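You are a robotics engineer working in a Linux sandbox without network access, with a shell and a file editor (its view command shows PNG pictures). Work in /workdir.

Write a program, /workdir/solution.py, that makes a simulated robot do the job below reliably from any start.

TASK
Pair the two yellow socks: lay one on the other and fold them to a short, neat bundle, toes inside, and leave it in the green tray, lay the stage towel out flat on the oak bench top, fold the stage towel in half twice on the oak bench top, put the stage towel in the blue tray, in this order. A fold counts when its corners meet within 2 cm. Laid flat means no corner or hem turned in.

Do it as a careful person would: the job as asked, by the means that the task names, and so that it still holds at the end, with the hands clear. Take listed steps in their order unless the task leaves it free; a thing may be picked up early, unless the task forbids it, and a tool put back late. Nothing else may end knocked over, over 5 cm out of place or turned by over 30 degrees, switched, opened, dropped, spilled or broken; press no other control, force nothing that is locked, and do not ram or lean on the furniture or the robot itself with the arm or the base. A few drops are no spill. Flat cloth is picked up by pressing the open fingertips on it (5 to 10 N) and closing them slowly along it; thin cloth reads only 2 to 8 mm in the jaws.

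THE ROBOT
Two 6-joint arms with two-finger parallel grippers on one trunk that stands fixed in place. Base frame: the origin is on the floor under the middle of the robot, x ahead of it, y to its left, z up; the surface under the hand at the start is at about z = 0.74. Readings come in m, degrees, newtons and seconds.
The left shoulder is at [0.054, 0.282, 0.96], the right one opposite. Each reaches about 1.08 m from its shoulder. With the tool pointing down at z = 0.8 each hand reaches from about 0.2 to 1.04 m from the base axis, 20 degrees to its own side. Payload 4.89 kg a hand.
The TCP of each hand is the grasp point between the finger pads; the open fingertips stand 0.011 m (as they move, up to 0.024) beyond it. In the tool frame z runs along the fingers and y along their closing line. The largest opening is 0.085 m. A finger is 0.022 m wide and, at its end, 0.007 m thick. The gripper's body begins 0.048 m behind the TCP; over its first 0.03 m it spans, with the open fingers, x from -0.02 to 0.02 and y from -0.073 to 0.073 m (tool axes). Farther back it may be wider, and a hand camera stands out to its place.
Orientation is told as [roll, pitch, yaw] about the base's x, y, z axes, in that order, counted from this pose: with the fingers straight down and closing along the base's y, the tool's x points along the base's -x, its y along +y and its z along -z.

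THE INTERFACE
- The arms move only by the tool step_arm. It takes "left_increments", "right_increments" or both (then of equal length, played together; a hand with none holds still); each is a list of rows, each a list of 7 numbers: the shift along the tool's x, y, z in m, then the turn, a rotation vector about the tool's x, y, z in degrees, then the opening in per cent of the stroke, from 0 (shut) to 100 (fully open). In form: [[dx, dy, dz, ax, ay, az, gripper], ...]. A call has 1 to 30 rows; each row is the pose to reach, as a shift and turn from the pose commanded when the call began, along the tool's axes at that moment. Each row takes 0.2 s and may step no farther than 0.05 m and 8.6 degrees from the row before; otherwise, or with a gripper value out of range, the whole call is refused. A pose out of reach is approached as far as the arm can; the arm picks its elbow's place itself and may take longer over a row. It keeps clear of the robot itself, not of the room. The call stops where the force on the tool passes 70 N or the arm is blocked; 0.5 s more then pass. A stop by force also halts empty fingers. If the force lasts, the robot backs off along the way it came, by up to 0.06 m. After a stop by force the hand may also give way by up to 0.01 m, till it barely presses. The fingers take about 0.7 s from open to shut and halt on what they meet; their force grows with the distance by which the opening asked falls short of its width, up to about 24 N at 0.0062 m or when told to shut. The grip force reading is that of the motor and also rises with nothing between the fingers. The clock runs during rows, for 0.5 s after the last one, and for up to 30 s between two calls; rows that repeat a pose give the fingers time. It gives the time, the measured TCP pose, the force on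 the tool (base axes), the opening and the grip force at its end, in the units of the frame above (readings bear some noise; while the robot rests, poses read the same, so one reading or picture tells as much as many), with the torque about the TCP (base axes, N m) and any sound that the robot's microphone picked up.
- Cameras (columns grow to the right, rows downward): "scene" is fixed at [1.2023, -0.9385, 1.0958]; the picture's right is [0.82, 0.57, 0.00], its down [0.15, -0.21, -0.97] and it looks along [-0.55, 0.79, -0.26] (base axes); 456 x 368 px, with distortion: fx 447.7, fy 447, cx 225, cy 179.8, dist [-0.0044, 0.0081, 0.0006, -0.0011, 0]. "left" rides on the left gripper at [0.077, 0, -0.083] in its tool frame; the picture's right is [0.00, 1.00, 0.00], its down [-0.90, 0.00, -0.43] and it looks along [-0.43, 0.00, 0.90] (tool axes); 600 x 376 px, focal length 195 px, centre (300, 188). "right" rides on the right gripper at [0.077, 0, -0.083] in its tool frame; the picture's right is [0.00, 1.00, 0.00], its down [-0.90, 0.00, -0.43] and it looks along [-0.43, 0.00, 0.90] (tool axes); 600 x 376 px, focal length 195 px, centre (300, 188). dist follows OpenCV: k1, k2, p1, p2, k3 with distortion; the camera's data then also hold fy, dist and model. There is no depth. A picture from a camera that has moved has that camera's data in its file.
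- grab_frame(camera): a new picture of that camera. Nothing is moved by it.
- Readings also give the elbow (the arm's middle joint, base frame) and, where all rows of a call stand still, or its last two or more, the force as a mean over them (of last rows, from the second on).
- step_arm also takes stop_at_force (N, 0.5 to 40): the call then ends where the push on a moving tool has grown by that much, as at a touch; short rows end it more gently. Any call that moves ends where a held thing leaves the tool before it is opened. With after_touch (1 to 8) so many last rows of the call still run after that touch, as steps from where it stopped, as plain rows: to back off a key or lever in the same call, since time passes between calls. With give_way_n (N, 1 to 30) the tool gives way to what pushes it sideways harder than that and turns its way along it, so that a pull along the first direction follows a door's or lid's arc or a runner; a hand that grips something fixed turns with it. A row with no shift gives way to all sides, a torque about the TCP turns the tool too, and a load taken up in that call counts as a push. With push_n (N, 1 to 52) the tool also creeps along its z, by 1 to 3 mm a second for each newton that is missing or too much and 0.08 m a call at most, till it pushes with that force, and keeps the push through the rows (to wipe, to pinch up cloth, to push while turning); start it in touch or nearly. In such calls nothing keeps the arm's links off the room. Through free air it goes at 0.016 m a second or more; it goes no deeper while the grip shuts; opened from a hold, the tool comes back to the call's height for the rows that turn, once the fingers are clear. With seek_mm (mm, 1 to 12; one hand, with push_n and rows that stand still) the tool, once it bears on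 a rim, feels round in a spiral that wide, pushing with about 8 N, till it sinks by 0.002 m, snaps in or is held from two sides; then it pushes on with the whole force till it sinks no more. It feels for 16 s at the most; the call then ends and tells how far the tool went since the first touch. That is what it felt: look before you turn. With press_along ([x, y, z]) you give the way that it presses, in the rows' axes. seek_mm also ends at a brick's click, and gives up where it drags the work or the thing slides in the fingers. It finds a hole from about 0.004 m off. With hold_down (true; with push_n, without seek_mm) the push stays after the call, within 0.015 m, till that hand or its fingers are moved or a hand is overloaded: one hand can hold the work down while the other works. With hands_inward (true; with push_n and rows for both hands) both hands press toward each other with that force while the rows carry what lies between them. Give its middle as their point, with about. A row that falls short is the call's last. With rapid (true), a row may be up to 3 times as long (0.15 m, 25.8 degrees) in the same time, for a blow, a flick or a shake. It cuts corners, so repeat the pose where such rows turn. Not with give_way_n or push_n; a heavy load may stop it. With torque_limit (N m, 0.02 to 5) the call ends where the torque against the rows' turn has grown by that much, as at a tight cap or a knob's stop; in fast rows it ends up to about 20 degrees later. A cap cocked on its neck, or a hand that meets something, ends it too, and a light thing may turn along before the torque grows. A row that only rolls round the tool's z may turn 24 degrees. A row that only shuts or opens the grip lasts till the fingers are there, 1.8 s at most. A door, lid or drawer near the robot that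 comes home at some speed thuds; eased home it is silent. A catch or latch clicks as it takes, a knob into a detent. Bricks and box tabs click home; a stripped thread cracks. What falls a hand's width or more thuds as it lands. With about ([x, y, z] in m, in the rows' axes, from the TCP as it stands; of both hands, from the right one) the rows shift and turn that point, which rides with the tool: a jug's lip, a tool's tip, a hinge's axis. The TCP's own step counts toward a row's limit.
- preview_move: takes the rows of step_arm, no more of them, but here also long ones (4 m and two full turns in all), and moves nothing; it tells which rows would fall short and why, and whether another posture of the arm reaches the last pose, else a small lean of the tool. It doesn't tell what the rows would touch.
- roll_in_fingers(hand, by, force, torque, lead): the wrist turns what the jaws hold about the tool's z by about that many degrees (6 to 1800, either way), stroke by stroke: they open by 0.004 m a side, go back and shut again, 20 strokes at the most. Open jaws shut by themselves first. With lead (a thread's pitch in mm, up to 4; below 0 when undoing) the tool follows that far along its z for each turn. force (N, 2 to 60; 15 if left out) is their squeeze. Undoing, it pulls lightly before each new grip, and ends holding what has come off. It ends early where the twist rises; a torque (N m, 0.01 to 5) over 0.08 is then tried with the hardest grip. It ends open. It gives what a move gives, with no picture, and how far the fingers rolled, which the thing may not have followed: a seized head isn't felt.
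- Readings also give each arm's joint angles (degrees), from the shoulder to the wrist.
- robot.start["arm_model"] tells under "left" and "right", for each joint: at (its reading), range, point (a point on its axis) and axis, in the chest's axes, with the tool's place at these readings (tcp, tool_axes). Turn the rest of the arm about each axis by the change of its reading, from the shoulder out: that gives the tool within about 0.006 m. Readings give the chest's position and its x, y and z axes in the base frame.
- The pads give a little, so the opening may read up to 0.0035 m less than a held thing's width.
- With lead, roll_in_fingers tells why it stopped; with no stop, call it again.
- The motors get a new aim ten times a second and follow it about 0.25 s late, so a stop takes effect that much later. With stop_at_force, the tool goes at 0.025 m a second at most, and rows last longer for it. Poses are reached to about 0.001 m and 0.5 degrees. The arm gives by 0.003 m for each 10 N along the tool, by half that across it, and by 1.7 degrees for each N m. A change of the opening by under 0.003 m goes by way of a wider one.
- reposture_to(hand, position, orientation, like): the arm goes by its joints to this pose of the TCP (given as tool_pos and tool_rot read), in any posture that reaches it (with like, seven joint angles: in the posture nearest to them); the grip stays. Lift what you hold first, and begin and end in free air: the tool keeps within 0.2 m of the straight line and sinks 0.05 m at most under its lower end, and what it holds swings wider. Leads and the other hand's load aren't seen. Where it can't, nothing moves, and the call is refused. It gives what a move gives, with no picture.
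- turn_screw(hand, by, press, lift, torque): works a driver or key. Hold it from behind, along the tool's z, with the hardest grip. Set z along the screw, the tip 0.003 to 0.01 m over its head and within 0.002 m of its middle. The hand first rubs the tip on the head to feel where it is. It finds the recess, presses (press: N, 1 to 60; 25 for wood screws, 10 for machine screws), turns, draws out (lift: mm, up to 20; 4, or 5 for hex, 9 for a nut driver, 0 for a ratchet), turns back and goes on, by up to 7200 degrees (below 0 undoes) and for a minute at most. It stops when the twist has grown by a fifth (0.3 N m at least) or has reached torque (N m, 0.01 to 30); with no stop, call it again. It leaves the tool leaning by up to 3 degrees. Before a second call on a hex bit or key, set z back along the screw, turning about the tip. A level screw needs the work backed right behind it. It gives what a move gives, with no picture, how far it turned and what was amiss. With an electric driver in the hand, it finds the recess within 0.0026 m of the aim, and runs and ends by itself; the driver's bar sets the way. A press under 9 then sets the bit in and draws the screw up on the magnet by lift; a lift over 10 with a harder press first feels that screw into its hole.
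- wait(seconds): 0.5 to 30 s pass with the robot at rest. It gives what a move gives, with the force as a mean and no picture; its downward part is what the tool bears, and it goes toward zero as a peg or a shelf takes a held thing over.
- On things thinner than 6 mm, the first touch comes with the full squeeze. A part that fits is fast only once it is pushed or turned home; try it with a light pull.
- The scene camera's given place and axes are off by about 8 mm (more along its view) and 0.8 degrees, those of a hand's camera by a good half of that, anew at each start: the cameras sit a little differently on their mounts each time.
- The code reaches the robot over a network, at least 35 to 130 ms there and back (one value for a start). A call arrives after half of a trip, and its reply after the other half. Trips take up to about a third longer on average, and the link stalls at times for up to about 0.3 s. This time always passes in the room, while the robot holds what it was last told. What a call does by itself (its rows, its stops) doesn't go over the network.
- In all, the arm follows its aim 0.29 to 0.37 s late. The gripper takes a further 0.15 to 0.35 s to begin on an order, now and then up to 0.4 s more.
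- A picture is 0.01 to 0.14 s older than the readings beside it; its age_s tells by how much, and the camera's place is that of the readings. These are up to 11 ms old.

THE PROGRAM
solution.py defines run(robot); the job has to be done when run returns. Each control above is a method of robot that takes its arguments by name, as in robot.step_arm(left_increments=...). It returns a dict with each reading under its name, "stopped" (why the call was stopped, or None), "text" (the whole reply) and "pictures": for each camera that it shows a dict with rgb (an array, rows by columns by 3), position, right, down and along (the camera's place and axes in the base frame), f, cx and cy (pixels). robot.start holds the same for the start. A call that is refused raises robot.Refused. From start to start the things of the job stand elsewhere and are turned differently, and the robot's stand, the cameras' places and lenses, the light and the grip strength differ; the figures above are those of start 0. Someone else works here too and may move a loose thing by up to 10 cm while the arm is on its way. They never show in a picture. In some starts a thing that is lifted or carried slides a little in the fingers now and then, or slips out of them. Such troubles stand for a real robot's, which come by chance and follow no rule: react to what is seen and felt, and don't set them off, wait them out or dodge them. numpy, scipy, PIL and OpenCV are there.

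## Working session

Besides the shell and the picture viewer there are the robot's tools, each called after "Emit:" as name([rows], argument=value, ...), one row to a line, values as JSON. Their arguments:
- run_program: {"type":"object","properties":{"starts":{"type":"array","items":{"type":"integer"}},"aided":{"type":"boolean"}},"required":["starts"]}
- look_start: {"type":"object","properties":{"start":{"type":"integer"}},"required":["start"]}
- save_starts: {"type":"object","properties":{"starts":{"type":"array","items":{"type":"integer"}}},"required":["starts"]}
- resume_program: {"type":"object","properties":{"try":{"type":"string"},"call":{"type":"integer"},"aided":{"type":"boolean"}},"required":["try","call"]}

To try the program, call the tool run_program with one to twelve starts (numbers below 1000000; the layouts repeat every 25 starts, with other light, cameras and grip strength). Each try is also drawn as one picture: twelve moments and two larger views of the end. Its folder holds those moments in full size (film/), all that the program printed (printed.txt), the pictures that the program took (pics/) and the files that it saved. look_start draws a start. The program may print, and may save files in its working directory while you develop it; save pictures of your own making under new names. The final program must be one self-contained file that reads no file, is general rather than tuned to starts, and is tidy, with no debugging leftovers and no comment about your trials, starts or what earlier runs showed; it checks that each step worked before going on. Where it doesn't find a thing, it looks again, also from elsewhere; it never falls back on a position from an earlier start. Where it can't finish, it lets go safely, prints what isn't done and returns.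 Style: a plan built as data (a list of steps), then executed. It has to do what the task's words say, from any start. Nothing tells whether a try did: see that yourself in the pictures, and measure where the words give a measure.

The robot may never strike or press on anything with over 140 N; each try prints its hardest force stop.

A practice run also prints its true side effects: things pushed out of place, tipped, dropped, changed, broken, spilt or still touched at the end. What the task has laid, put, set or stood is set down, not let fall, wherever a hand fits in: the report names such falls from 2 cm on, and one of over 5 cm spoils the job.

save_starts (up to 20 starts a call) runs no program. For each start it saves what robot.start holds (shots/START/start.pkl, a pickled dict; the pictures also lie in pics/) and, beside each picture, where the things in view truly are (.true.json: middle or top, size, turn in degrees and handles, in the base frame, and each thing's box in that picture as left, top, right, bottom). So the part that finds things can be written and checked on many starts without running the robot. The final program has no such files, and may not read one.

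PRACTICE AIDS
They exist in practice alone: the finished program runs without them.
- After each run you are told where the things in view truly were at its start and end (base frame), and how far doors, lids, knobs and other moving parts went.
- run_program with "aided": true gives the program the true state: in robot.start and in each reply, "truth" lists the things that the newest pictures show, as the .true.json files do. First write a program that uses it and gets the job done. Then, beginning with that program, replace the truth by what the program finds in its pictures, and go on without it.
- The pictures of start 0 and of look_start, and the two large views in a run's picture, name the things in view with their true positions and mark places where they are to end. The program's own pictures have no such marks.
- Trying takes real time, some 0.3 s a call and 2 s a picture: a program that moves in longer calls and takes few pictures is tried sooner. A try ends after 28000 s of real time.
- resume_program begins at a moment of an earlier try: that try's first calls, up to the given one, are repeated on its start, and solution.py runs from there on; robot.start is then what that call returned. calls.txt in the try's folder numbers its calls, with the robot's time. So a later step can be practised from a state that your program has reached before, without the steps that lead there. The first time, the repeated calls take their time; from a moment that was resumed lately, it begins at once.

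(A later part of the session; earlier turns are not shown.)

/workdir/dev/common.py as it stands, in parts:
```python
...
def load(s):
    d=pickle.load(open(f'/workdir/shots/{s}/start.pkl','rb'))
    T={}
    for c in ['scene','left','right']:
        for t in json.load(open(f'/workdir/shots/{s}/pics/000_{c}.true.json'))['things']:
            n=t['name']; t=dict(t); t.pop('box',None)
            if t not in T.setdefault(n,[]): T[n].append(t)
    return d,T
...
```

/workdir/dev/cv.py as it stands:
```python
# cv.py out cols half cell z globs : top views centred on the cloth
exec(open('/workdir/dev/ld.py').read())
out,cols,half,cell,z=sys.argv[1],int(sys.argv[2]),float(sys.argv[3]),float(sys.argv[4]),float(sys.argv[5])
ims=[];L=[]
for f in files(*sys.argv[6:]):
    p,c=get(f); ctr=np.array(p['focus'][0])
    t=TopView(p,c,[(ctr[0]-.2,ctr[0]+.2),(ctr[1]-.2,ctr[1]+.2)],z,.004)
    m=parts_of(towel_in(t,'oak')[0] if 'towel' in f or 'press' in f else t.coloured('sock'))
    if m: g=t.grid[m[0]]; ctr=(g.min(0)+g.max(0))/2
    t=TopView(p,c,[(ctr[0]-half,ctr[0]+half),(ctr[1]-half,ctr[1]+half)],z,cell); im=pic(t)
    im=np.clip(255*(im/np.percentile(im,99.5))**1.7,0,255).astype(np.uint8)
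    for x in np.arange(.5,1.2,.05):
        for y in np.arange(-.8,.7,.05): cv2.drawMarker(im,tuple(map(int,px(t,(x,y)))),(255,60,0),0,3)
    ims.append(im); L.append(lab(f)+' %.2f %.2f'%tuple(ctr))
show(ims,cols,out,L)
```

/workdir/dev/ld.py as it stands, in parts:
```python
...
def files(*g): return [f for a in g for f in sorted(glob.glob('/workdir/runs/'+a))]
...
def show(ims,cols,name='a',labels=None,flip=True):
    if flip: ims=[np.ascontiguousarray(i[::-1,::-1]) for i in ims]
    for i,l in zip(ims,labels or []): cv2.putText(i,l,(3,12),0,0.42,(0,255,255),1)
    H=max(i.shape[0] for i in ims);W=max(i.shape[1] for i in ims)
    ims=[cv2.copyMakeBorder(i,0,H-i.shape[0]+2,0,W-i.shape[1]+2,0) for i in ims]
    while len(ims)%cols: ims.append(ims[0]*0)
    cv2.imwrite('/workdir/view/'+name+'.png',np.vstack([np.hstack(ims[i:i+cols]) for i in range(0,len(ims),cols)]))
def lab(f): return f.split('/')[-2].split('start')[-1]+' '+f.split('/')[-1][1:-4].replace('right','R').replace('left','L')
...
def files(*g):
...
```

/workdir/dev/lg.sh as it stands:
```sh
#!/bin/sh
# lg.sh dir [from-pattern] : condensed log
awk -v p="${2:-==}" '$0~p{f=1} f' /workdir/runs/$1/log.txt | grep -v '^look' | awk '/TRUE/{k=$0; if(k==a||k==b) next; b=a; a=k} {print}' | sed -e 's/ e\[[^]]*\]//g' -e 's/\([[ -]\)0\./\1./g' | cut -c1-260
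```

```bash
cd /workdir/dev; python3 cv.py a 4 .16 .001 .758 '031_start*:stow_towel'; for s in 124 131 133 138 139 142 144 147; do echo "--- $s"; ./lg.sh 031_start$s '== stow_towel' | cut -c1-220| head -24; done
```

```text
--- 124
== stow_towel
[284.0 +5] n11   l: [.55, .392, 1.05] s180 l[.0, .0] F[.5, -.9, .1] gap .0 r: [.716, -.429, 1.06] s180 l[.0, .0] F[-.9, -.3, 1.3] gap .0
   TRUE  [.712, .016, .752] [[.609, -.065, .748], [.821, -.055, .752], [.809, .097, .756], [.596, .074, .743]] top .782 sides [.212, .152, .214, .14]
box again blue [[-.001, .0], [.001, .001]]
[287.9 +5] n14   l: [.55, .392, 1.05] s180 l[.0, .0] F[-.4, .1, -.3] gap .0 r: [.806, .026, .86] s276 l[-10.0, 7.0] F[-1.0, -.4, -.7] gap 54.6
confirm .028 .009
[289.7 +4] n4   r: [.806, .026, .745] s276 l[-13.0, 5.0] F[.0, -.6, -.6] gap 54.6
[293.3 +15] n11 {'push_n': 7.0}  r: [.786, .024, .745] s276 l[-14.0, 5.0] F[-.3, .7, 9.4] gap 8.9
[294.4 +5] n2   r: [.786, .024, .757] s276 l[-14.0, 5.0] F[.3, .8, .5] gap 8.8
[296.2 +7] n5   r: [.752, .02, .805] s276 l[-13.0, 5.0] F[.3, -.1, .4] gap 8.8
   TRUE  [.704, .017, .767] [[.614, -.066, .748], [.793, -.033, .808], [.763, .097, .796], [.599, .074, .743]] top .844 sides [.182, .133, .166, .141]
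peel right 0 111
[300.1 +18] n15   r: [.703, -.16, .795] s178 l[6.0, 15.0] F[-.1, .1, -.5] gap 8.0
[305.6 +20] n23   r: [.704, -.498, .764] s178 l[6.0, 10.0] F[.3, .0, -.2] gap 7.3
[307.0 +4] n3   r: [.704, -.498, .764] s178 l[6.0, 10.0] F[-.0, -.3, .2] gap 14.6
[309.7 +6] n10   r: [.703, -.519, .834] s178 l[6.0, 10.0] F[-.3, -.1, -.3] gap 57.1
[311.5 +2] n5   l: [.55, .392, 1.05] s180 l[.0, .0] F[-.3, .4, -.2] gap .0 r: [.738, -.429, .92] s180 l[.0, .0] F[.8, .2, .5] gap .0
   TRUE  [.704, -.429, .756] [[.618, -.52, .757], [.756, -.55, .754], [.786, -.322, .749], [.649, -.309, .76]] top .779 sides [.141, .23, .138, .213]
find towel [.706, -.429] .28 area .035 cut .0
sheet [[.613, -.525], [.76, -.552], [.786, -.323], [.642, -.307]] sides [.15, .231, .145, .22] size [.165, .23] blunt .016 area .035
VERDICT put the towel in the blue tray good
[313.6 +3] n6   l: [.55, .392, 1.05] s180 l[.0, .0] F[-.8, -.2, -.4] gap .0 r: [.55, -.448, 1.05] s180 l[.0, .0] F[.2, .5, .9] gap .0
--- 131
== stow_towel
[279.2 +4] n12   l: [.55, .323, 1.05] s180 l[.0, .0] F[-.4, .7, .1] gap .1 r: [.694, -.482, 1.06] s180 l[.0, .0] F[.2, .2, .3] gap .1
   TRUE  [.725, -.037, .751] [[.618, -.114, .747], [.834, -.116, .745], [.825, .043, .763], [.612, .026, .743]] top .781 sides [.216, .159, .214, .14]
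box again blue [[-.001, .0], [-.002, .0]]
[283.0 +6] n14   l: [.55, .323, 1.05] s180 l[.0, .0] F[.2, .0, -.3] gap .1 r: [.818, -.033, .86] s272 l[-15.0, 10.0] F[.6, -.2, .7] gap 55.1
confirm .059 .009
[284.6 +3] n4   r: [.818, -.033, .745] s272 l[-18.0, 8.0] F[1.6, -.3, -.2] gap 55.1
[287.6 +11] n11 {'push_n': 7.0}  r: [.798, -.034, .745] s272 l[-18.0, 8.0] F[.7, .9, 7.2] gap 10.4
[288.8 +6] n2   r: [.798, -.034, .757] s272 l[-18.0, 8.0] F[-.3, .5, .2] gap 10.4
[290.8 +7] n5   r: [.763, -.034, .805] s272 l[-18.0, 8.0] F[.0, -.4, .1] gap 9.8
   TRUE  [.717, -.037, .771] [[.624, -.113, .747], [.809, -.09, .812], [.781, .038, .839], [.617, .026, .743]] top .849 sides [.186, .131, .164, .139]
peel right 0 113
[294.4 +16] n14   r: [.684, -.214, .795] s180 l[9.0, 15.0] F[.5, .7, -.6] gap 9.8
[299.8 +23] n23   r: [.684, -.551, .764] s180 l[9.0, 10.0] F[.3, -.4, -.7] gap 9.8
[301.2 +5] n3   r: [.684, -.551, .764] s180 l[9.0, 10.0] F[.0, .0, -.3] gap 17.4
[303.9 +6] n10   r: [.684, -.572, .834] s180 l[9.0, 10.0] F[.1, .0, .8] gap 57.4
[305.7 +3] n5   l: [.55, .323, 1.05] s180 l[.0, .0] F[-1.1, -.4, -.5] gap .1 r: [.717, -.482, .92] s180 l[.0, .0] F[.0, .7, .3] gap .0
   TRUE  [.687, -.49, .755] [[.596, -.581, .751], [.751, -.602, .763], [.767, -.39, .77], [.629, -.371, .75]] top .775 sides [.156, .213, .139, .213]
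find towel [.684, -.482] .28 area .035 cut .0
sheet [[.592, -.583], [.75, -.604], [.769, -.386], [.627, -.367]] sides [.16, .219, .143, .219] size [.168, .224] blunt .021 area .035
VERDICT put the towel in the blue tray good
[307.6 +3] n5   l: [.55, .323, 1.05] s180 l[.0, .0] F[.1, .1, -1.1] gap .1 r: [.55, -.517, 1.05] s180 l[.0, .0] F[-1.3, .3, .3] gap .0
--- 133
== stow_towel
[277.5 +4] n12   l: [.55, .464, 1.05] s180 l[.0, .0] F[.3, .5, .3] gap .0 r: [.697, -.328, 1.06] s180 l[.0, .0] F[.3, .1, -.3] gap .0
   TRUE  [.724, .054, .751] [[.62, -.027, .748], [.834, -.02, .749], [.819, .139, .755], [.607, .112, .744]] top .78 sides [.214, .16, .214, .14]
box again blue [[.0, .002], [.0, .002]]
[281.1 +5] n14   l: [.55, .464, 1.05] s180 l[.0, .0] F[.6, -.4, .1] gap .0 r: [.82, .063, .86] s275 l[-6.0, 11.0] F[.2, -.3, -.1] gap 55.3
confirm .06 .01
[282.6 +4] n4   r: [.82, .063, .745] s275 l[-9.0, 9.0] F[.2, .3, 1.4] gap 55.3
[286.1 +14] n11 {'push_n': 7.0}  r: [.8, .061, .745] s275 l[-9.0, 9.0] F[1.9, -.9, 6.0] gap 16.2
[287.2 +4] n2   r: [.8, .061, .757] s275 l[-9.0, 9.0] F[-.1, -.3, .3] gap 16.2
[288.9 +6] n5   r: [.765, .058, .805] s275 l[-9.0, 9.0] F[-.3, -.4, .1] gap 16.2
   TRUE  [.721, .055, .765] [[.627, -.026, .748], [.818, .018, .787], [.826, .125, .744], [.614, .114, .744]] top .843 sides [.196, .107, .212, .141]
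peel right 45 111
[290.3 +6] n3   r: [.8, .061, .76] s275 l[-9.0, 9.0] F[-.8, -.4, -.2] gap 16.2
[291.6 +4] n3   r: [.8, .061, .76] s275 l[-9.0, 9.0] F[.0, .4, .2] gap 23.6
[294.3 +5] n10   r: [.818, .062, .83] s275 l[-7.0, 10.0] F[-.7, .4, -.4] gap 59.8
TROUBLE put the towel in the blue tray a layer has stayed behind
VERDICT put the towel in the blue tray None
[297.3 +2] n5   l: [.55, .464, 1.05] s180 l[.0, .0] F[-.2, -.3, .7] gap 29.8 r: [.818, .062, .86] s275 l[-6.0, 11.0] F[.3, .2, .3] gap 59.8
== stow_towel
[301.4 +4] n14   l: [.749, .051, .97] s180 l[.0, .0] F[-.3, .7, .7] gap .0 r: [.55, -.376, 1.05] s180 l[.0, .0] F[-.2, .3, 1.1] gap .0
   TRUE  [.731, .055, .752] [[.627, -.026, .748], [.839, -.012, .755], [.829, .135, .754], [.614, .114, .744]] top .78 sides [.212, .147, .216, .141]
find towel [.725, .051] .33 area .034 cut .0
[304.6 +4] n12   l: [.55, .464, 1.05] s180 l[.0, .0] F[-.1, -.6, 1.2] gap .0 r: [.697, -.328, 1.06] s180 l[.0, .0] F[.7, -.2, -.9] gap .0
box again blue [[.0, .0], [.0, .0]]
--- 138
== stow_towel
[307.7 +5] n12   l: [.55, .469, 1.05] s180 l[.0, .0] F[1.0, -.2, -.2] gap .0 r: [.708, -.362, 1.06] s180 l[.0, .0] F[.4, -.4, -.6] gap .0
   TRUE  [.725, .038, .751] [[.628, -.05, .751], [.84, -.028, .754], [.815, .13, .759], [.605, .088, .743]] top .781 sides [.213, .16, .214, .14]
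box again blue [[.0, .002], [.0, .002]]
[311.7 +5] n15   l: [.55, .469, 1.05] s180 l[.0, .0] F[-.2, .7, -.4] gap .0 r: [.819, .052, .86] s279 l[-6.0, 9.0] F[-.2, -.2, -.1] gap 54.8
confirm .056 .011
[313.4 +4] n4   r: [.819, .052, .745] s279 l[-9.0, 7.0] F[-.3, 1.0, 2.7] gap 54.8
[316.4 +14] n11 {'push_n': 7.0}  r: [.8, .049, .745] s279 l[-9.0, 7.0] F[.1, .4, 8.4] gap 7.1
[317.5 +4] n2   r: [.8, .049, .757] s279 l[-9.0, 7.0] F[.7, -.8, 1.5] gap 7.1
[319.3 +7] n5   r: [.766, .043, .805] s279 l[-9.0, 7.0] F[.5, -1.0, -.8] gap 7.1
   TRUE  [.724, .038, .764] [[.634, -.048, .752], [.828, .008, .783], [.827, .114, .743], [.614, .091, .743]] top .847 sides [.202, .106, .214, .14]
peel right 106 112
[320.7 +5] n3   r: [.801, .048, .76] s279 l[-9.0, 7.0] F[-.2, -.1, .6] gap 7.1
[322.1 +5] n3   r: [.801, .048, .76] s279 l[-9.0, 7.0] F[.0, -.0, .3] gap 14.1
[324.9 +6] n10   r: [.823, .052, .83] s279 l[-7.0, 8.0] F[-.7, -.5, .6] gap 60.5
TROUBLE put the towel in the blue tray a layer has stayed behind
VERDICT put the towel in the blue tray None
[327.8 +2] n5   l: [.55, .469, 1.05] s180 l[.0, .0] F[.0, -.7, .5] gap 29.9 r: [.823, .052, .86] s279 l[-6.0, 9.0] F[-.6, .2, .2] gap 60.5
== stow_towel
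[331.2 +5] n13   l: [.748, .037, .97] s180 l[.0, .0] F[.0, -.6, .6] gap .0 r: [.55, -.371, 1.05] s180 l[.0, .0] F[-.2, -.3, .7] gap .1
   TRUE  [.733, .039, .752] [[.634, -.048, .752], [.847, -.022, .758], [.824, .126, .758], [.614, .091, .743]] top .78 sides [.215, .15, .213, .14]
find towel [.724, .037] .33 area .035 cut .044
[334.5 +5] n12   l: [.55, .469, 1.05] s180 l[.0, .0] F[-.2, .4, -.5] gap .0 r: [.708, -.362, 1.06] s180 l[.0, .0] F[-.9, .8, -.3] gap .1
box again blue [[.0, .002], [.0, .002]]
--- 139
== stow_towel
[281.0 +6] n11   l: [.55, .322, 1.05] s180 l[.0, .0] F[.3, -.4, .4] gap .0 r: [.714, -.479, 1.06] s180 l[.0, .0] F[-.6, -1.0, .2] gap .1
   TRUE  [.718, -.049, .751] [[.613, -.129, .747], [.828, -.125, .744], [.815, .036, .759], [.602, .011, .743]] top .78 sides [.215, .162, .214, .14]
box again blue [[.003, -.003], [.002, .001]]
[284.8 +5] n14   l: [.55, .322, 1.05] s180 l[.0, .0] F[.4, -.8, -.4] gap .0 r: [.81, -.043, .86] s274 l[-15.0, 4.0] F[-.3, .3, -.8] gap 55.4
confirm .02 .009
[286.6 +4] n4   r: [.81, -.043, .745] s274 l[-18.0, 2.0] F[1.0, -.2, .6] gap 55.4
[290.2 +15] n11 {'push_n': 7.0}  r: [.79, -.044, .745] s274 l[-18.0, 2.0] F[2.1, -.8, 6.3] gap 17.6
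[291.4 +6] n2   r: [.79, -.044, .757] s274 l[-18.0, 2.0] F[-.6, -.5, .6] gap 16.9
[293.2 +8] n5   r: [.755, -.047, .805] s274 l[-18.0, 2.0] F[-.4, .1, -.4] gap 16.9
   TRUE  [.709, -.049, .771] [[.618, -.129, .747], [.8, -.11, .816], [.786, .02, .821], [.607, .011, .743]] top .849 sides [.183, .131, .179, .14]
peel right 0 111
[297.9 +22] n15   r: [.704, -.226, .795] s180 l[3.0, 15.0] F[-.2, -.4, -1.2] gap 10.2
[303.2 +24] n22   r: [.704, -.548, .764] s180 l[3.0, 10.0] F[.4, -.4, .3] gap 9.6
[304.6 +6] n3   r: [.704, -.548, .764] s180 l[3.0, 10.0] F[-.1, .1, .2] gap 17.2
[307.5 +7] n10   r: [.704, -.569, .834] s180 l[3.0, 10.0] F[-.6, .1, -.5] gap 57.8
[309.3 +2] n5   l: [.55, .322, 1.05] s180 l[.0, .0] F[.8, -.3, .6] gap .0 r: [.736, -.479, .92] s180 l[.0, .0] F[.4, -.6, -1.2] gap .1
   TRUE  [.705, -.488, .755] [[.619, -.583, .751], [.777, -.596, .762], [.781, -.384, .752], [.64, -.374, .752]] top .775 sides [.159, .212, .141, .21]
find towel [.704, -.479] .28 area .034 cut .0
sheet [[.614, -.586], [.775, -.599], [.782, -.382], [.635, -.37]] sides [.161, .217, .148, .216] size [.162, .218] blunt .011 area .034
VERDICT put the towel in the blue tray good
[311.4 +3] n6   l: [.55, .322, 1.05] s180 l[.0, .0] F[.2, -.3, -.4] gap .0 r: [.55, -.518, 1.05] s180 l[.0, .0] F[.4, .0, .3] gap .1
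--- 142
== stow_towel
[261.3 +5] n11   l: [.55, .363, 1.05] s180 l[.0, .0] F[-.1, -.8, -.2] gap .0 r: [.717, -.498, 1.06] s180 l[.0, .0] F[.5, .3, .4] gap .1
   TRUE  [.725, .0, .751] [[.622, -.08, .749], [.838, -.072, .745], [.822, .085, .755], [.609, .053, .743]] top .783 sides [.216, .158, .215, .134]
box again blue [[-.002, .0], [-.001, .001]]
[265.1 +6] n14   l: [.55, .363, 1.05] s180 l[.0, .0] F[-.3, -.7, -.4] gap .0 r: [.819, .006, .86] s274 l[-10.0, 8.0] F[-.6, .1, .5] gap 55.1
confirm .021 .009
[266.8 +4] n4   r: [.819, .006, .745] s274 l[-13.0, 6.0] F[.2, .4, -1.1] gap 55.8
[270.4 +16] n11 {'push_n': 7.0}  r: [.799, .005, .745] s274 l[-13.0, 6.0] F[1.6, 3.3, 9.1] gap 9.1
[271.6 +5] n2   r: [.799, .005, .757] s274 l[-13.0, 6.0] F[-.2, 1.1, 2.4] gap 8.1
[273.2 +7] n4   r: [.764, .002, .805] s274 l[-13.0, 6.0] F[.4, .3, -1.4] gap 8.1
   TRUE  [.719, .0, .767] [[.631, -.082, .75], [.811, -.045, .813], [.781, .081, .81], [.615, .054, .743]] top .843 sides [.184, .13, .168, .137]
peel right 16 110
[277.0 +18] n14   r: [.711, -.178, .795] s182 l[7.0, 15.0] F[.1, -.1, -.2] gap 7.0
[282.8 +25] n25   r: [.71, -.567, .764] s182 l[7.0, 10.0] F[-.8, .1, .7] gap 7.0
[284.2 +5] n3   r: [.71, -.567, .764] s182 l[7.0, 10.0] F[-.0, -.2, .1] gap 14.1
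[286.9 +6] n10   r: [.71, -.588, .834] s182 l[7.0, 10.0] F[.8, -.4, -.5] gap 56.8
[288.7 +2] n5   l: [.55, .363, 1.05] s180 l[.0, .0] F[.3, -.4, -.3] gap .0 r: [.74, -.498, .92] s180 l[.0, .0] F[.6, .1, -.1] gap .0
   TRUE  [.707, -.499, .756] [[.635, -.607, .753], [.786, -.602, .757], [.765, -.378, .755], [.63, -.392, .762]] top .779 sides [.151, .225, .136, .215]
find towel [.708, -.498] .28 area .036 cut .0
sheet [[.632, -.61], [.787, -.607], [.78, -.39], [.624, -.39]] sides [.155, .217, .156, .22] size [.161, .24] blunt .017 area .036
VERDICT put the towel in the blue tray good
[290.8 +3] n6   l: [.55, .363, 1.05] s180 l[.0, .0] F[-.6, .8, .3] gap .0 r: [.55, -.477, 1.05] s180 l[.0, .0] F[.5, .2, .2] gap .0
--- 144
== stow_towel
[295.7 +5] n11   l: [.55, .402, 1.05] s180 l[.0, .0] F[-.5, .0, .2] gap .2 r: [.699, -.421, 1.06] s180 l[.0, .0] F[.1, .5, -.1] gap .3
   TRUE  [.719, .017, .751] [[.622, -.073, .749], [.834, -.048, .749], [.811, .11, .759], [.599, .065, .744]] top .78 sides [.213, .16, .217, .14]
box again blue [[.0, -.0], [.0, .0]]
[299.4 +5] n14   l: [.55, .402, 1.05] s180 l[.0, .0] F[.0, -.3, .6] gap .2 r: [.811, .027, .86] s279 l[-6.0, -.0] F[-.6, .4, 1.0] gap 55.4
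confirm .02 .008
[301.0 +4] n4   r: [.811, .027, .745] s279 l[-8.0, -1.0] F[-.2, -.5, 2.1] gap 55.3
[304.0 +10] n11 {'push_n': 7.0}  r: [.792, .024, .745] s279 l[-8.0, -1.0] F[2.1, -.3, 6.8] gap 14.5
[305.1 +4] n2   r: [.792, .024, .757] s279 l[-8.0, -1.0] F[1.0, -.5, .4] gap 13.9
[306.9 +6] n5   r: [.757, .019, .805] s279 l[-8.0, -1.0] F[-.4, .2, -1.1] gap 13.9
   TRUE  [.713, .015, .766] [[.626, -.072, .75], [.799, -.04, .816], [.789, .09, .81], [.604, .067, .744]] top .841 sides [.176, .13, .186, .141]
peel right 0 113
[311.0 +14] n16   r: [.689, -.16, .795] s180 l[.0, 15.0] F[.1, .7, -.7] gap 8.0
[316.3 +16] n23   r: [.689, -.49, .764] s180 l[.0, 10.0] F[.4, -.2, -.4] gap 8.0
[317.7 +3] n3   r: [.689, -.49, .764] s180 l[.0, 10.0] F[-.2, .2, -.0] gap 15.3
[320.4 +5] n10   r: [.689, -.511, .834] s180 l[.0, 10.0] F[-.3, .1, .6] gap 56.7
[322.2 +1] n5   l: [.55, .402, 1.05] s180 l[.0, .0] F[-.3, -.5, .2] gap .2 r: [.721, -.421, .92] s180 l[.0, .0] F[1.0, -.4, .0] gap .0
   TRUE  [.691, -.414, .756] [[.627, -.517, .763], [.76, -.529, .747], [.745, -.287, .747], [.616, -.309, .76]] top .779 sides [.134, .242, .131, .208]
find towel [.689, -.421] .28 area .034 cut .0
sheet [[.624, -.53], [.761, -.529], [.747, -.289], [.607, -.313]] sides [.137, .24, .143, .217] size [.153, .237] blunt .019 area .034
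VERDICT put the towel in the blue tray good
[324.1 +3] n5   l: [.55, .402, 1.05] s180 l[.0, .0] F[-.1, .3, -.1] gap .2 r: [.55, -.438, 1.05] s180 l[.0, .0] F[.4, .0, .0] gap .0
--- 147
== stow_towel
[270.8 +5] n11   l: [.55, .364, 1.05] s180 l[.0, .0] F[.2, .2, -.3] gap .0 r: [.699, -.449, 1.06] s180 l[.0, .0] F[.1, .7, -.3] gap .0
   TRUE  [.72, -.015, .751] [[.614, -.094, .749], [.831, -.091, .743], [.817, .067, .754], [.603, .047, .743]] top .779 sides [.217, .159, .215, .141]
box again blue [[-.002, -.0], [.001, .001]]
[274.4 +5] n14   l: [.55, .364, 1.05] s180 l[.0, .0] F[.3, .3, .3] gap .0 r: [.819, -.01, .86] s273 l[-10.0, 4.0] F[.2, -.6, -.2] gap 54.6
confirm .071 .009
[275.9 +3] n4   r: [.819, -.01, .745] s273 l[-13.0, 2.0] F[-.1, .6, .5] gap 54.6
[278.8 +13] n11 {'push_n': 7.0}  r: [.799, -.011, .745] s273 l[-13.0, 2.0] F[1.7, -.1, 11.1] gap 8.3
[279.9 +5] n2   r: [.799, -.011, .757] s273 l[-13.0, 2.0] F[1.7, -1.7, 2.0] gap 8.3
[281.4 +6] n4   r: [.764, -.013, .805] s273 l[-13.0, 2.0] F[.6, -.9, -.9] gap 8.0
   TRUE  [.712, -.014, .765] [[.618, -.094, .749], [.802, -.077, .809], [.784, .06, .812], [.605, .046, .743]] top .84 sides [.185, .138, .18, .141]
peel right 0 113
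[285.0 +18] n14   r: [.693, -.191, .795] s182 l[2.0, 15.0] F[-1.1, -.2, .0] gap 7.3
[290.2 +21] n22   r: [.692, -.518, .764] s182 l[2.0, 10.0] F[-1.0, -.3, 1.3] gap 7.0
[291.5 +5] n3   r: [.692, -.518, .764] s182 l[2.0, 10.0] F[-.3, -.7, .6] gap 14.1
[294.2 +6] n10   r: [.693, -.539, .834] s182 l[2.0, 10.0] F[.0, -.5, .1] gap 56.9
[295.9 +2] n5   l: [.55, .364, 1.05] s180 l[.0, .0] F[.1, .0, -.1] gap .0 r: [.722, -.449, .92] s180 l[.0, .0] F[.3, .0, .5] gap .4
   TRUE  [.695, -.434, .756] [[.609, -.532, .752], [.764, -.539, .763], [.768, -.324, .752], [.628, -.318, .758]] top .779 sides [.155, .215, .14, .215]
find towel [.689, -.449] .28 area .036 cut .0
sheet [[.608, -.533], [.766, -.546], [.78, -.327], [.624, -.315]] sides [.159, .219, .156, .219] size [.162, .235] blunt .018 area .036
VERDICT put the towel in the blue tray good
[297.7 +3] n5   l: [.55, .364, 1.05] s180 l[.0, .0] F[.3, .8, -.3] gap .0 r: [.55, -.476, 1.05] s180 l[.0, .0] F[-.4, .9, .1] gap .4
```

View /workdir/view/a.png

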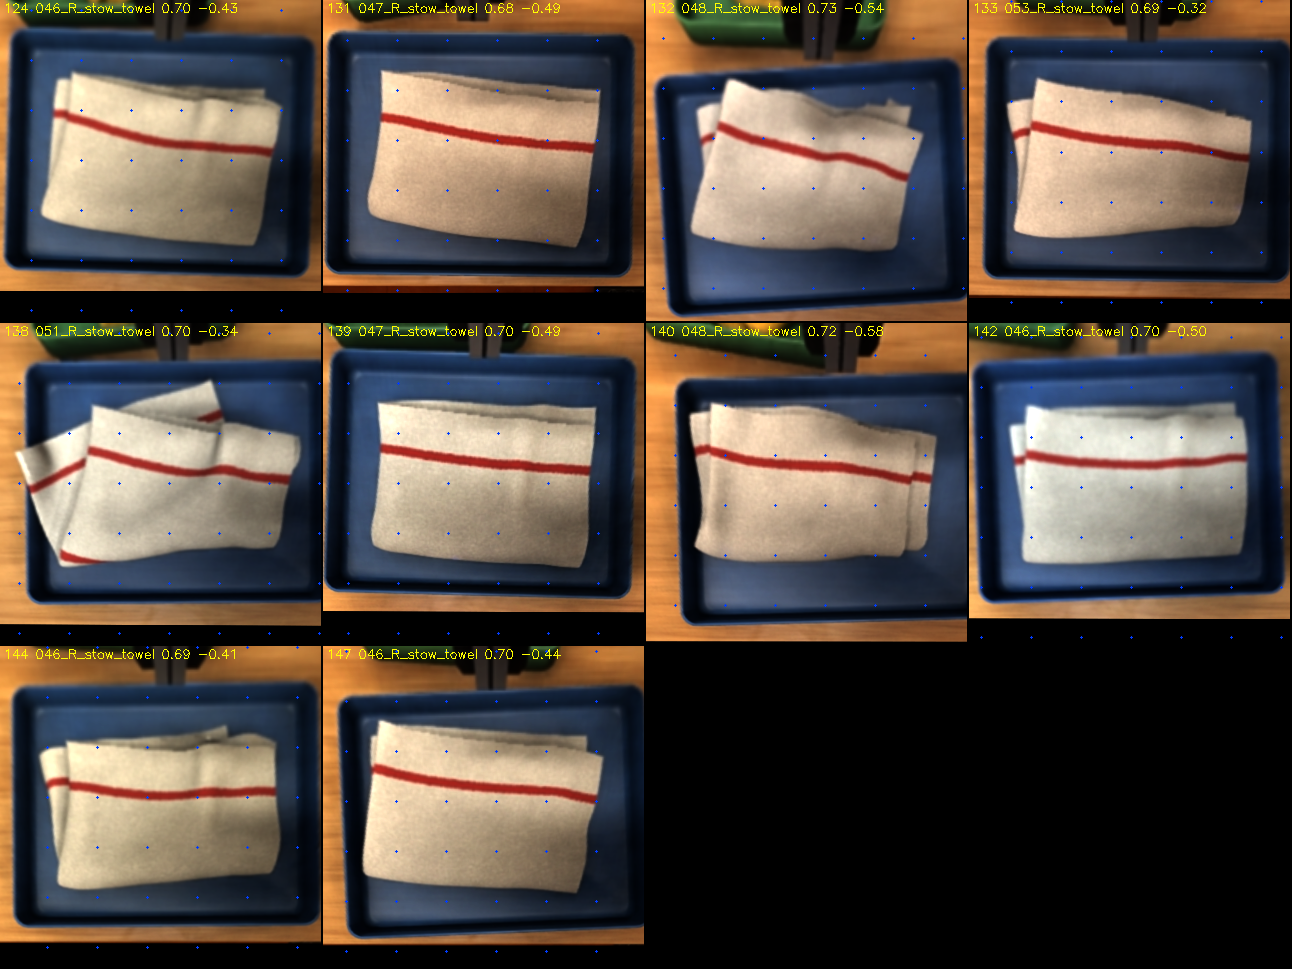

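```bash
cd /workdir/dev; for s in 132 140; do echo "--- $s"; ./lg.sh 031_start$s '== halve_towel' | cut -c1-250| awk '/== press_first/{exit} {print}'; done; grep -h RESULT ../runs/031_*/log.txt | grep 'RESULT 1'; python3 cv.py a 4 .2 .00125 .748 '031_start*:halve_towel'
```

```text
--- 132
== halve_towel
sheet [[.586, -.316], [1.02, -.324], [1.024, -.028], [.592, -.021]] sides [.434, .296, .432, .295] size [.442, .297] blunt .013 area .127
[182.7 +5] n16   l: [.597, -.043, .85] s89 l[6.0, -.0] F[.7, -.4, .1] gap 38.3 r: [.592, -.294, .85] s269 l[6.0, -.0] F[.2, .9, -.5] gap 37.9
   TRUE  [.798, -.175, .743] [[.585, -.323, .743], [1.015, -.322, .751], [1.016, -.03, .75], [.587, -.026, .743]] top .752 sides [.43, .292, .429, .297]
corner left [.587, -.024] off [-.005, -.003]
corner right [.588, -.322] off [.001, -.006]
[184.6 +5] n4   l: [.592, -.046, .745] s89 l[6.0, -.0] F[-.2, -.1, .6] gap 38.3 r: [.593, -.3, .745] s269 l[6.0, -.0] F[.7, -.5, .4] gap 37.9
[188.3 +10] n11 {'push_n': 7.0}  l: [.606, -.046, .745] s89 l[6.0, -.0] F[1.8, -2.8, 7.2] gap 4.0 r: [.606, -.301, .745] s269 l[6.0, -.0] F[-2.4, 2.3, 7.9] gap 4.0
[189.5 +3] n2   l: [.606, -.046, .757] s89 l[6.0, -.0] F[.0, -2.3, .6] gap 3.8 r: [.606, -.301, .757] s269 l[6.0, -.0] F[-.5, 2.1, -.6] gap 4.0
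[193.7 +13] n17   l: [.547, -.047, .875] s89 l[.0, .0] F[.2, -1.7, .6] gap 3.8 r: [.543, -.299, .875] s269 l[.0, .0] F[.1, 2.2, -1.2] gap 3.7
   TRUE  [.641, -.169, .775] [[.525, -.303, .832], [.824, -.317, .751], [.827, -.021, .747], [.549, -.028, .871]] top .886 sides [.299, .296, .278, .276]
corner left [.828, -.024] off [-.012, .005]
   TRUE  [.64, -.169, .775] [[.525, -.303, .832], [.824, -.317, .751], [.827, -.021, .747], [.549, -.028, .871]] top .886 sides [.299, .296, .278, .276]
corner right [.831, -.32] off [-.004, .006]
tabs {'left': .036, 'right': .028}
[197.1 +14] n12   l: [.711, -.039, .861] s91 l[.0, .0] F[.2, -2.7, .4] gap 3.8 r: [.719, -.291, .866] s271 l[.0, .0] F[.4, 2.3, -.3] gap 4.1
   TRUE  [.713, -.165, .773] [[.626, -.314, .744], [.824, -.317, .751], [.827, -.022, .748], [.624, -.018, .76]] top .877 sides [.198, .295, .203, .296]
corner left [.827, -.024] off [-.001, .0]
corner right [.829, -.318] off [-.003, .002]
tabs {'left': .038, 'right': .031}
[199.4 +12] n7   l: [.789, -.036, .76] s90 l[.0, .0] F[.3, -2.7, .2] gap 3.8 r: [.797, -.288, .76] s270 l[.0, .0] F[.2, 2.0, .3] gap 3.5
   TRUE held [.737, -.162, .748] [[.625, -.306, .744], [.824, -.317, .75], [.844, -.027, .743], [.644, -.008, .743]] top .772 sides [.199, .291, .201, .299]
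[201.2 +6] n3   l: [.789, -.036, .76] s90 l[.0, .0] F[.0, .1, .1] gap 10.7 r: [.797, -.288, .76] s270 l[.0, .0] F[.1, -.1, .1] gap 10.6
[204.0 +9] n10   l: [.818, -.036, .83] s90 l[.0, .0] F[-.1, .5, -.2] gap 67.9 r: [.826, -.288, .83] s270 l[.0, .0] F[-.1, -.6, -.2] gap 68.6
   TRUE released [.738, -.162, .747] [[.625, -.306, .744], [.823, -.317, .751], [.844, -.027, .743], [.644, -.008, .743]] top .773 sides [.198, .291, .201, .299]
   TRUE  [.738, -.162, .747] [[.625, -.306, .744], [.823, -.317, .751], [.844, -.027, .743], [.644, -.008, .743]] top .773 sides [.198, .291, .201, .299]
corner left [.839, -.024] off [.012, .0]
   TRUE  [.738, -.162, .747] [[.625, -.306, .744], [.823, -.317, .751], [.844, -.027, .743], [.644, -.008, .743]] top .774 sides [.198, .291, .201, .299]
corner right [.823, -.318] off [-.006, .0]
RESULT 1 {'left': [.038, .012, .0], 'right': [.031, -.006, -.0]}
[205.8 +6] n4   l: [.818, .084, .9] s90 l[.0, .0] F[-.2, .2, .3] gap 67.9 r: [.826, -.408, .9] s270 l[.0, .0] F[.2, -.8, -.1] gap 68.6
[208.9 +3] n12   l: [.55, .245, 1.05] s180 l[.0, .0] F[-.7, -.9, -.1] gap .1 r: [.743, -.16, .97] s180 l[.0, .0] F[.4, 1.0, .5] gap .0
find towel [.719, -.16] .33 area .06 cut .0
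sheet [[.624, -.311], [.825, -.323], [.84, -.008], [.646, -.004]] sides [.202, .315, .194, .308] size [.202, .313] blunt .012 area .06
VERDICT fold the towel in half good
--- 140
== halve_towel
sheet [[.581, -.331], [1.019, -.336], [1.023, -.042], [.585, -.031]] sides [.438, .294, .438, .3] size [.447, .301] blunt .011 area .129
[170.6 +4] n16   l: [.59, -.053, .85] s89 l[6.0, -.0] F[.6, .2, .1] gap 38.4 r: [.586, -.309, .85] s269 l[6.0, -.0] F[.0, -.5, -.6] gap 38.5
   TRUE  [.795, -.187, .743] [[.584, -.337, .743], [1.015, -.332, .751], [1.015, -.043, .746], [.583, -.04, .744]] top .751 sides [.431, .289, .432, .297]
corner left [.576, -.039] off [-.009, -.008]
corner right [.587, -.333] off [.007, -.002]
[172.6 +5] n4   l: [.582, -.061, .745] s89 l[6.0, -.0] F[.6, -.2, .7] gap 38.4 r: [.591, -.311, .745] s269 l[6.0, -.0] F[-.3, .5, -.4] gap 38.5
[175.5 +9] n11 {'push_n': 7.0}  l: [.595, -.061, .745] s89 l[6.0, -.0] F[-2.0, -1.6, 7.4] gap 8.2 r: [.605, -.312, .745] s269 l[6.0, -.0] F[-1.0, .5, 7.7] gap 3.3
[177.4 +7] n2   l: [.595, -.061, .757] s89 l[6.0, -.0] F[-.3, -1.4, .0] gap 2.7 r: [.605, -.312, .757] s269 l[6.0, -.0] F[.0, .1, .0] gap 3.3
[181.6 +15] n17   l: [.548, -.062, .875] s89 l[.0, .0] F[-.6, .0, .4] gap 2.7 r: [.545, -.309, .875] s269 l[.0, .0] F[-.7, .3, -.3] gap 3.3
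   TRUE  [.653, -.191, .771] [[.544, -.337, .883], [.841, -.345, .751], [.852, -.049, .743], [.54, -.041, .776]] top .888 sides [.297, .296, .312, .296]
corner left [.849, -.047] off [.008, -.003]
corner right [.852, -.35] off [.015, -.014]
tabs {'left': .016, 'right': .012}
[185.3 +15] n13   l: [.743, -.065, .874] s91 l[.0, .0] F[.3, -.4, .0] gap 2.7 r: [.748, -.312, .877] s271 l[.0, .0] F[.7, .0, -.5] gap 3.3
   TRUE  [.729, -.192, .773] [[.643, -.338, .743], [.841, -.345, .751], [.852, -.049, .743], [.633, -.044, .744]] top .889 sides [.198, .296, .219, .294]
corner left [.851, -.049] off [.002, -.001]
   TRUE  [.729, -.192, .772] [[.643, -.338, .743], [.841, -.345, .751], [.852, -.049, .743], [.633, -.044, .744]] top .889 sides [.198, .296, .219, .294]
corner right [.849, -.344] off [-.004, .006]
tabs {'left': .014, 'right': .012}
[188.2 +14] n8   l: [.836, -.064, .76] s90 l[.0, -.0] F[-.8, -.9, .7] gap 2.7 r: [.837, -.311, .76] s270 l[.0, .0] F[-.3, -.4, .9] gap 3.3
   TRUE held [.75, -.191, .747] [[.644, -.338, .746], [.841, -.343, .751], [.854, -.05, .743], [.637, -.045, .752]] top .773 sides [.197, .293, .217, .293]
[189.7 +5] n3   l: [.836, -.064, .76] s90 l[.0, -.0] F[.2, .2, .0] gap 9.5 r: [.837, -.311, .76] s270 l[.0, .0] F[-.2, .1, -.2] gap 9.9
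[192.6 +6] n10   l: [.853, -.064, .83] s90 l[4.0, -3.0] F[-.8, -.7, .5] gap 44.2 r: [.854, -.311, .83] s270 l[.0, .0] F[.7, -.3, -.7] gap 45.0
   TRUE released [.751, -.191, .746] [[.644, -.338, .745], [.867, -.331, .746], [.855, -.043, .752], [.636, -.045, .751]] top .761 sides [.223, .288, .219, .293]
   TRUE  [.751, -.191, .746] [[.644, -.338, .745], [.867, -.331, .746], [.855, -.043, .752], [.636, -.045, .751]] top .761 sides [.223, .288, .219, .293]
corner left [.851, -.043] off [.0, .006]
corner right [.869, -.33] off [.02, .014]
RESULT 1 {'left': [.014, -.0, .006], 'right': [.012, .02, .014]}
[194.5 +4] n4   l: [.853, .056, .9] s90 l[4.0, -3.0] F[-.3, .6, -.1] gap 44.2 r: [.854, -.431, .9] s270 l[.0, .0] F[-.2, -.1, 1.3] gap 45.0
[197.7 +3] n12   l: [.55, .235, 1.05] s180 l[.0, .0] F[.2, -.5, .0] gap .0 r: [.765, -.186, .97] s180 l[.0, .0] F[.3, .8, .1] gap .0
find towel [.741, -.186] .33 area .068 cut .0
sheet [[.641, -.341], [.871, -.322], [.863, -.044], [.638, -.039]] sides [.231, .279, .225, .302] size [.233, .313] blunt .016 area .068
VERDICT fold the towel in half good
RESULT 1 {'left': [0.033, -0.002, 0.004], 'right': [0.032, 0.003, -0.002]}
RESULT 1 {'left': [0.033, -0.01, 0.01], 'right': [0.018, -0.004, 0.002]}
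RESULT 1 {'left': [0.032, -0.004, 0.006], 'right': [0.012, -0.006, -0.0]}
RESULT 1 {'left': [0.038, 0.012, 0.0], 'right': [0.031, -0.006, -0.0]}
RESULT 1 {'left': [0.03, 0.001, 0.012], 'right': [0.018, 0.0, 0.0]}
RESULT 1 {'left': [0.031, -0.002, 0.012], 'right': [0.012, 0.007, -0.004]}
RESULT 1 {'left': [0.031, 0.008, 0.013], 'right': [0.017, 0.002, -0.004]}
RESULT 1 {'left': [0.014, -0.0, 0.006], 'right': [0.012, 0.02, 0.014]}
RESULT 1 {'left': [0.016, -0.008, 0.006], 'right': [0.017, -0.0, -0.002]}
RESULT 1 {'left': [0.03, -0.007, 0.011], 'right': [0.016, -0.006, -0.004]}
RESULT 1 {'left': [0.033, -0.008, 0.014], 'right': [0.019, 0.001, -0.003]}
```

View /workdir/view/a.png

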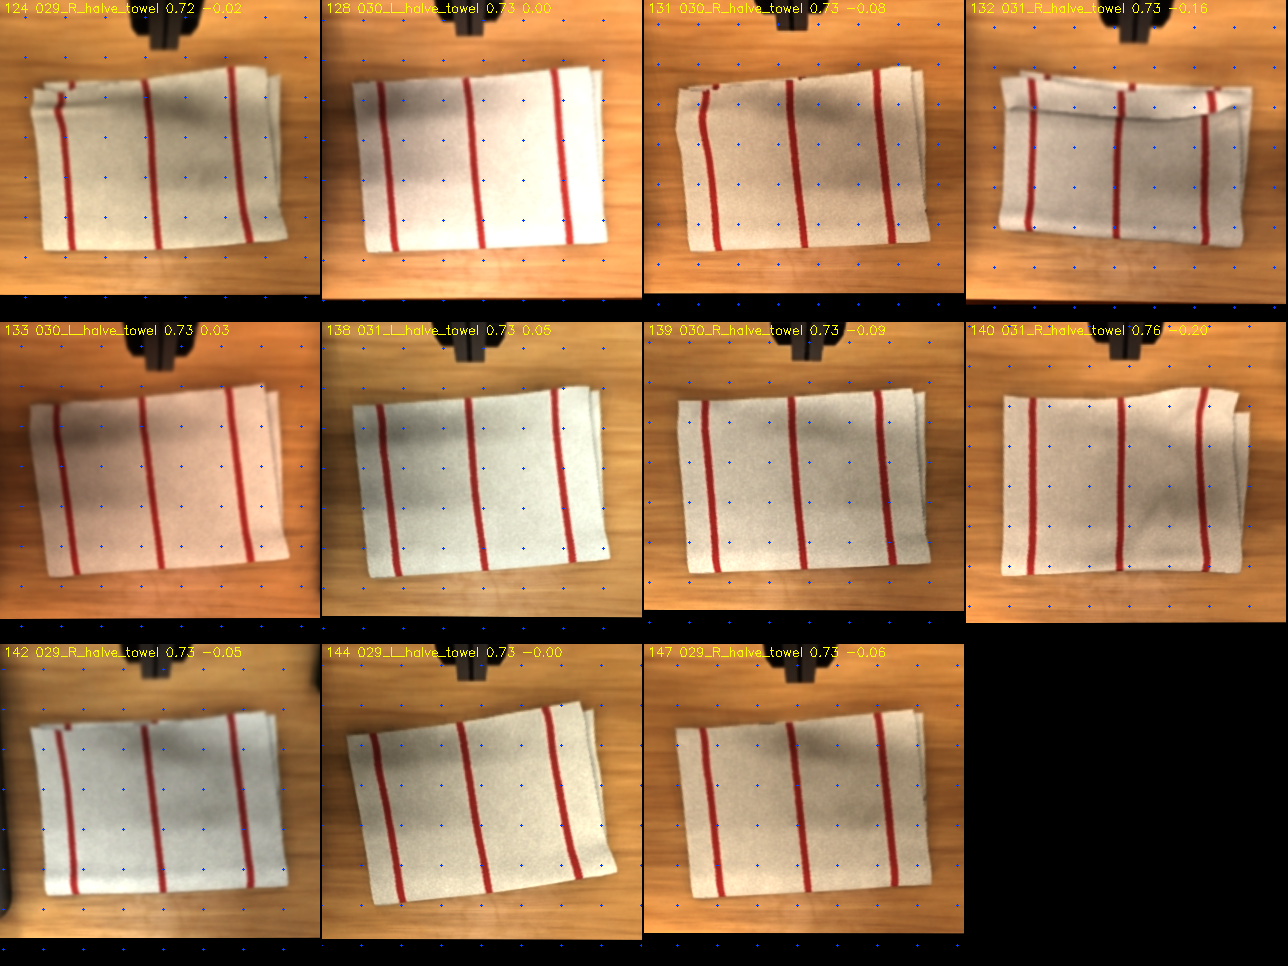

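```bash
cd /workdir/dev; cat ld.py; cat zm.py; ls ../runs/031_start132/*.pkl | sed -n 18,34p; ls ../runs/031_start132/ ../runs/031_start132/film
```

```text
import pickle,glob,sys
def log(*a): pass
exec(''.join(open('/workdir/dev/'+f).read() for f in ['head.py','motion.py','vision.py','socksee.py','towelsee.py','prim.py','job.py']))
def get(f):
    p=pickle.load(open(f,'rb')); c=Camera(); c.shift=p.get('shift',c.shift); c.oak=p.get('oak',c.oak); return p,c
def files(*g): return [f for a in g for f in sorted(glob.glob('/workdir/runs/'+a))]
def pic(top): return np.ascontiguousarray((np.exp(top.logs)-8).clip(0,255).astype(np.uint8)[...,::-1])
def gray(v,lo,hi): return cv2.cvtColor((np.clip((v-lo)/(hi-lo),0,1)*255).astype(np.uint8),cv2.COLOR_GRAY2BGR)
def px(top,P): return np.round((np.asarray(P)-top.origin)[...,::-1]/top.cell).astype(np.int32)
def show(ims,cols,name='a',labels=None,flip=True):
    if flip: ims=[np.ascontiguousarray(i[::-1,::-1]) for i in ims]
    for i,l in zip(ims,labels or []): cv2.putText(i,l,(3,12),0,0.42,(0,255,255),1)
    H=max(i.shape[0] for i in ims);W=max(i.shape[1] for i in ims)
    ims=[cv2.copyMakeBorder(i,0,H-i.shape[0]+2,0,W-i.shape[1]+2,0) for i in ims]
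    while len(ims)%cols: ims.append(ims[0]*0)
    cv2.imwrite('/workdir/view/'+name+'.png',np.vstack([np.hstack(ims[i:i+cols]) for i in range(0,len(ims),cols)]))
def lab(f): return f.split('/')[-2].split('start')[-1]+' '+f.split('/')[-1][1:-4].replace('right','R').replace('left','L')
_files=files
def files(*g):
    out=[]
    for a in g:
        if ':' in a:
            d,tags=a.split(':')
            for r in sorted(glob.glob('/workdir/runs/'+d)):
                for t in tags.split(','):
                    k=-1
                    if '@' in t: t,k=t.split('@'); k=int(k)
                    out+=sorted(glob.glob(r+'/v*'+t+'*.pkl'))[k:][:1]
        else: out+=_files(a)
    return out
# zm.py out cols scale half globs : crops around the towel
import sys,cv2,numpy as np,glob,os,pickle
out,cols,sc,half=sys.argv[1],int(sys.argv[2]),float(sys.argv[3]),int(sys.argv[4])
ims=[]
for f in [f for a in sys.argv[5:] for f in sorted(glob.glob('/workdir/runs/'+a))]:
    rgb=pickle.load(open(f,'rb'))['rgb']; r,g,b=np.moveaxis(rgb.astype(float)+8,-1,0)
    m=(r/g>1.45)&(g/b<1.18)&(r>110)
    if 'scene' in f: m[:165]=0
    ys,xs=np.nonzero(m); cy,cx=(int(np.median(ys)),int(np.median(xs))) if len(ys) else (180,250)
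    im=cv2.copyMakeBorder(np.ascontiguousarray(rgb[...,::-1]),half,half,half,half,0)[cy:cy+2*half,cx:cx+2*half]
    im=cv2.resize(im,None,fx=sc,fy=sc,interpolation=cv2.INTER_CUBIC)
    cv2.putText(im,f.split('/')[-2][:3]+' '+os.path.basename(f)[:-4],(4,14),0,0.5,(0,255,255),1); ims.append(im)
while len(ims)%cols: ims.append(ims[0]*0)
cv2.imwrite('/workdir/view/'+out+'.png',np.vstack([np.hstack(ims[i:i+cols]) for i in range(0,len(ims),cols)]))
../runs/031_start132/v018_left_draw_basket.pkl
../runs/031_start132/v019_left_spread_towel.pkl
../runs/031_start132/v020_left_spread_towel.pkl
../runs/031_start132/v021_right_spread_towel.pkl
../runs/031_start132/v022_right_spread_towel.pkl
../runs/031_start132/v023_left_halve_towel.pkl
../runs/031_start132/v024_right_halve_towel.pkl
../runs/031_start132/v025_left_halve_towel.pkl
../runs/031_start132/v026_right_halve_towel.pkl
../runs/031_start132/v027_left_halve_towel.pkl
../runs/031_start132/v028_right_halve_towel.pkl
../runs/031_start132/v029_left_halve_towel.pkl
../runs/031_start132/v030_right_halve_towel.pkl
../runs/031_start132/v031_right_halve_towel.pkl
../runs/031_start132/v032_right_press_first_fold.pkl
../runs/031_start132/v033_left_quarter_towel.pkl
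../runs/031_start132/v034_right_quarter_towel.pkl
../runs/031_start132/:
calls.txt
film
film.png
log.txt
pics
printed.txt
solution.py
v001_left_find_boxes.pkl
v002_right_find_boxes.pkl
v003_left_find_boxes.pkl
v004_right_find_boxes.pkl
v005_right_find_boxes.pkl
v006_right_stack_socks.pkl
v007_right_stack_socks.pkl
v008_right_stack_socks.pkl
v009_right_stack_socks.pkl
v010_right_stack_socks.pkl
v011_right_fold_toes.pkl
v012_right_fold_toes.pkl
v013_right_fold_heels.pkl
v014_right_fold_heels.pkl
v015_right_stow_bundle.pkl
v016_right_stow_bundle.pkl
v017_right_stow_bundle.pkl
v018_left_draw_basket.pkl
v019_left_spread_towel.pkl
v020_left_spread_towel.pkl
v021_right_spread_towel.pkl
v022_right_spread_towel.pkl
v023_left_halve_towel.pkl
v024_right_halve_towel.pkl
v025_left_halve_towel.pkl
v026_right_halve_towel.pkl
v027_left_halve_towel.pkl
v028_right_halve_towel.pkl
v029_left_halve_towel.pkl
v030_right_halve_towel.pkl
v031_right_halve_towel.pkl
v032_right_press_first_fold.pkl
v033_left_quarter_towel.pkl
v034_right_quarter_towel.pkl
v035_left_quarter_towel.pkl
v036_right_quarter_towel.pkl
v037_left_quarter_towel.pkl
v038_right_quarter_towel.pkl
v039_left_quarter_towel.pkl
v040_right_quarter_towel.pkl
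v041_left_quarter_towel.pkl
v042_right_quarter_towel.pkl
v043_right_quarter_towel.pkl
v044_right_press_second_fold.pkl
v045_right_stow_towel.pkl
v046_right_stow_towel.pkl
v047_right_stow_towel.pkl
v048_right_stow_towel.pkl

../runs/031_start132/film:
00_0s.png
01_19s.png
02_39s.png
03_59s.png
04_81s.png
05_100s.png
06_130s.png
07_158s.png
08_194s.png
09_229s.png
10_271s.png
11_314s.png
```

```bash
cd /workdir/dev; cat > raw.py <<'E'
# raw.py out cols scale x0 x1 y0 y1 globs : crops of raw pictures
exec(open('/workdir/dev/ld.py').read())
out,cols,sc=sys.argv[1],int(sys.argv[2]),float(sys.argv[3]); x0,x1,y0,y1=map(int,sys.argv[4:8])
ims=[];L=[]
for f in files(*sys.argv[8:]):
    p=pickle.load(open(f,'rb')); im=np.ascontiguousarray(p['rgb'][y0:y1,x0:x1,::-1])
    im=np.clip(255*(im/max(np.percentile(im,99.5),1))**1.2,0,255).astype(np.uint8)
    ims.append(cv2.resize(im,None,fx=sc,fy=sc,interpolation=cv2.INTER_CUBIC)); L.append(lab(f))
show(ims,cols,out,L,False)
E
python3 raw.py a 4 1.1 150 450 60 330 '031_start132/v02[789]*' '031_start132/v030*' '031_start140/v02[789]*' '031_start140/v030*' '031_start139/v02[6789]*'
```

```text
(no output)
```

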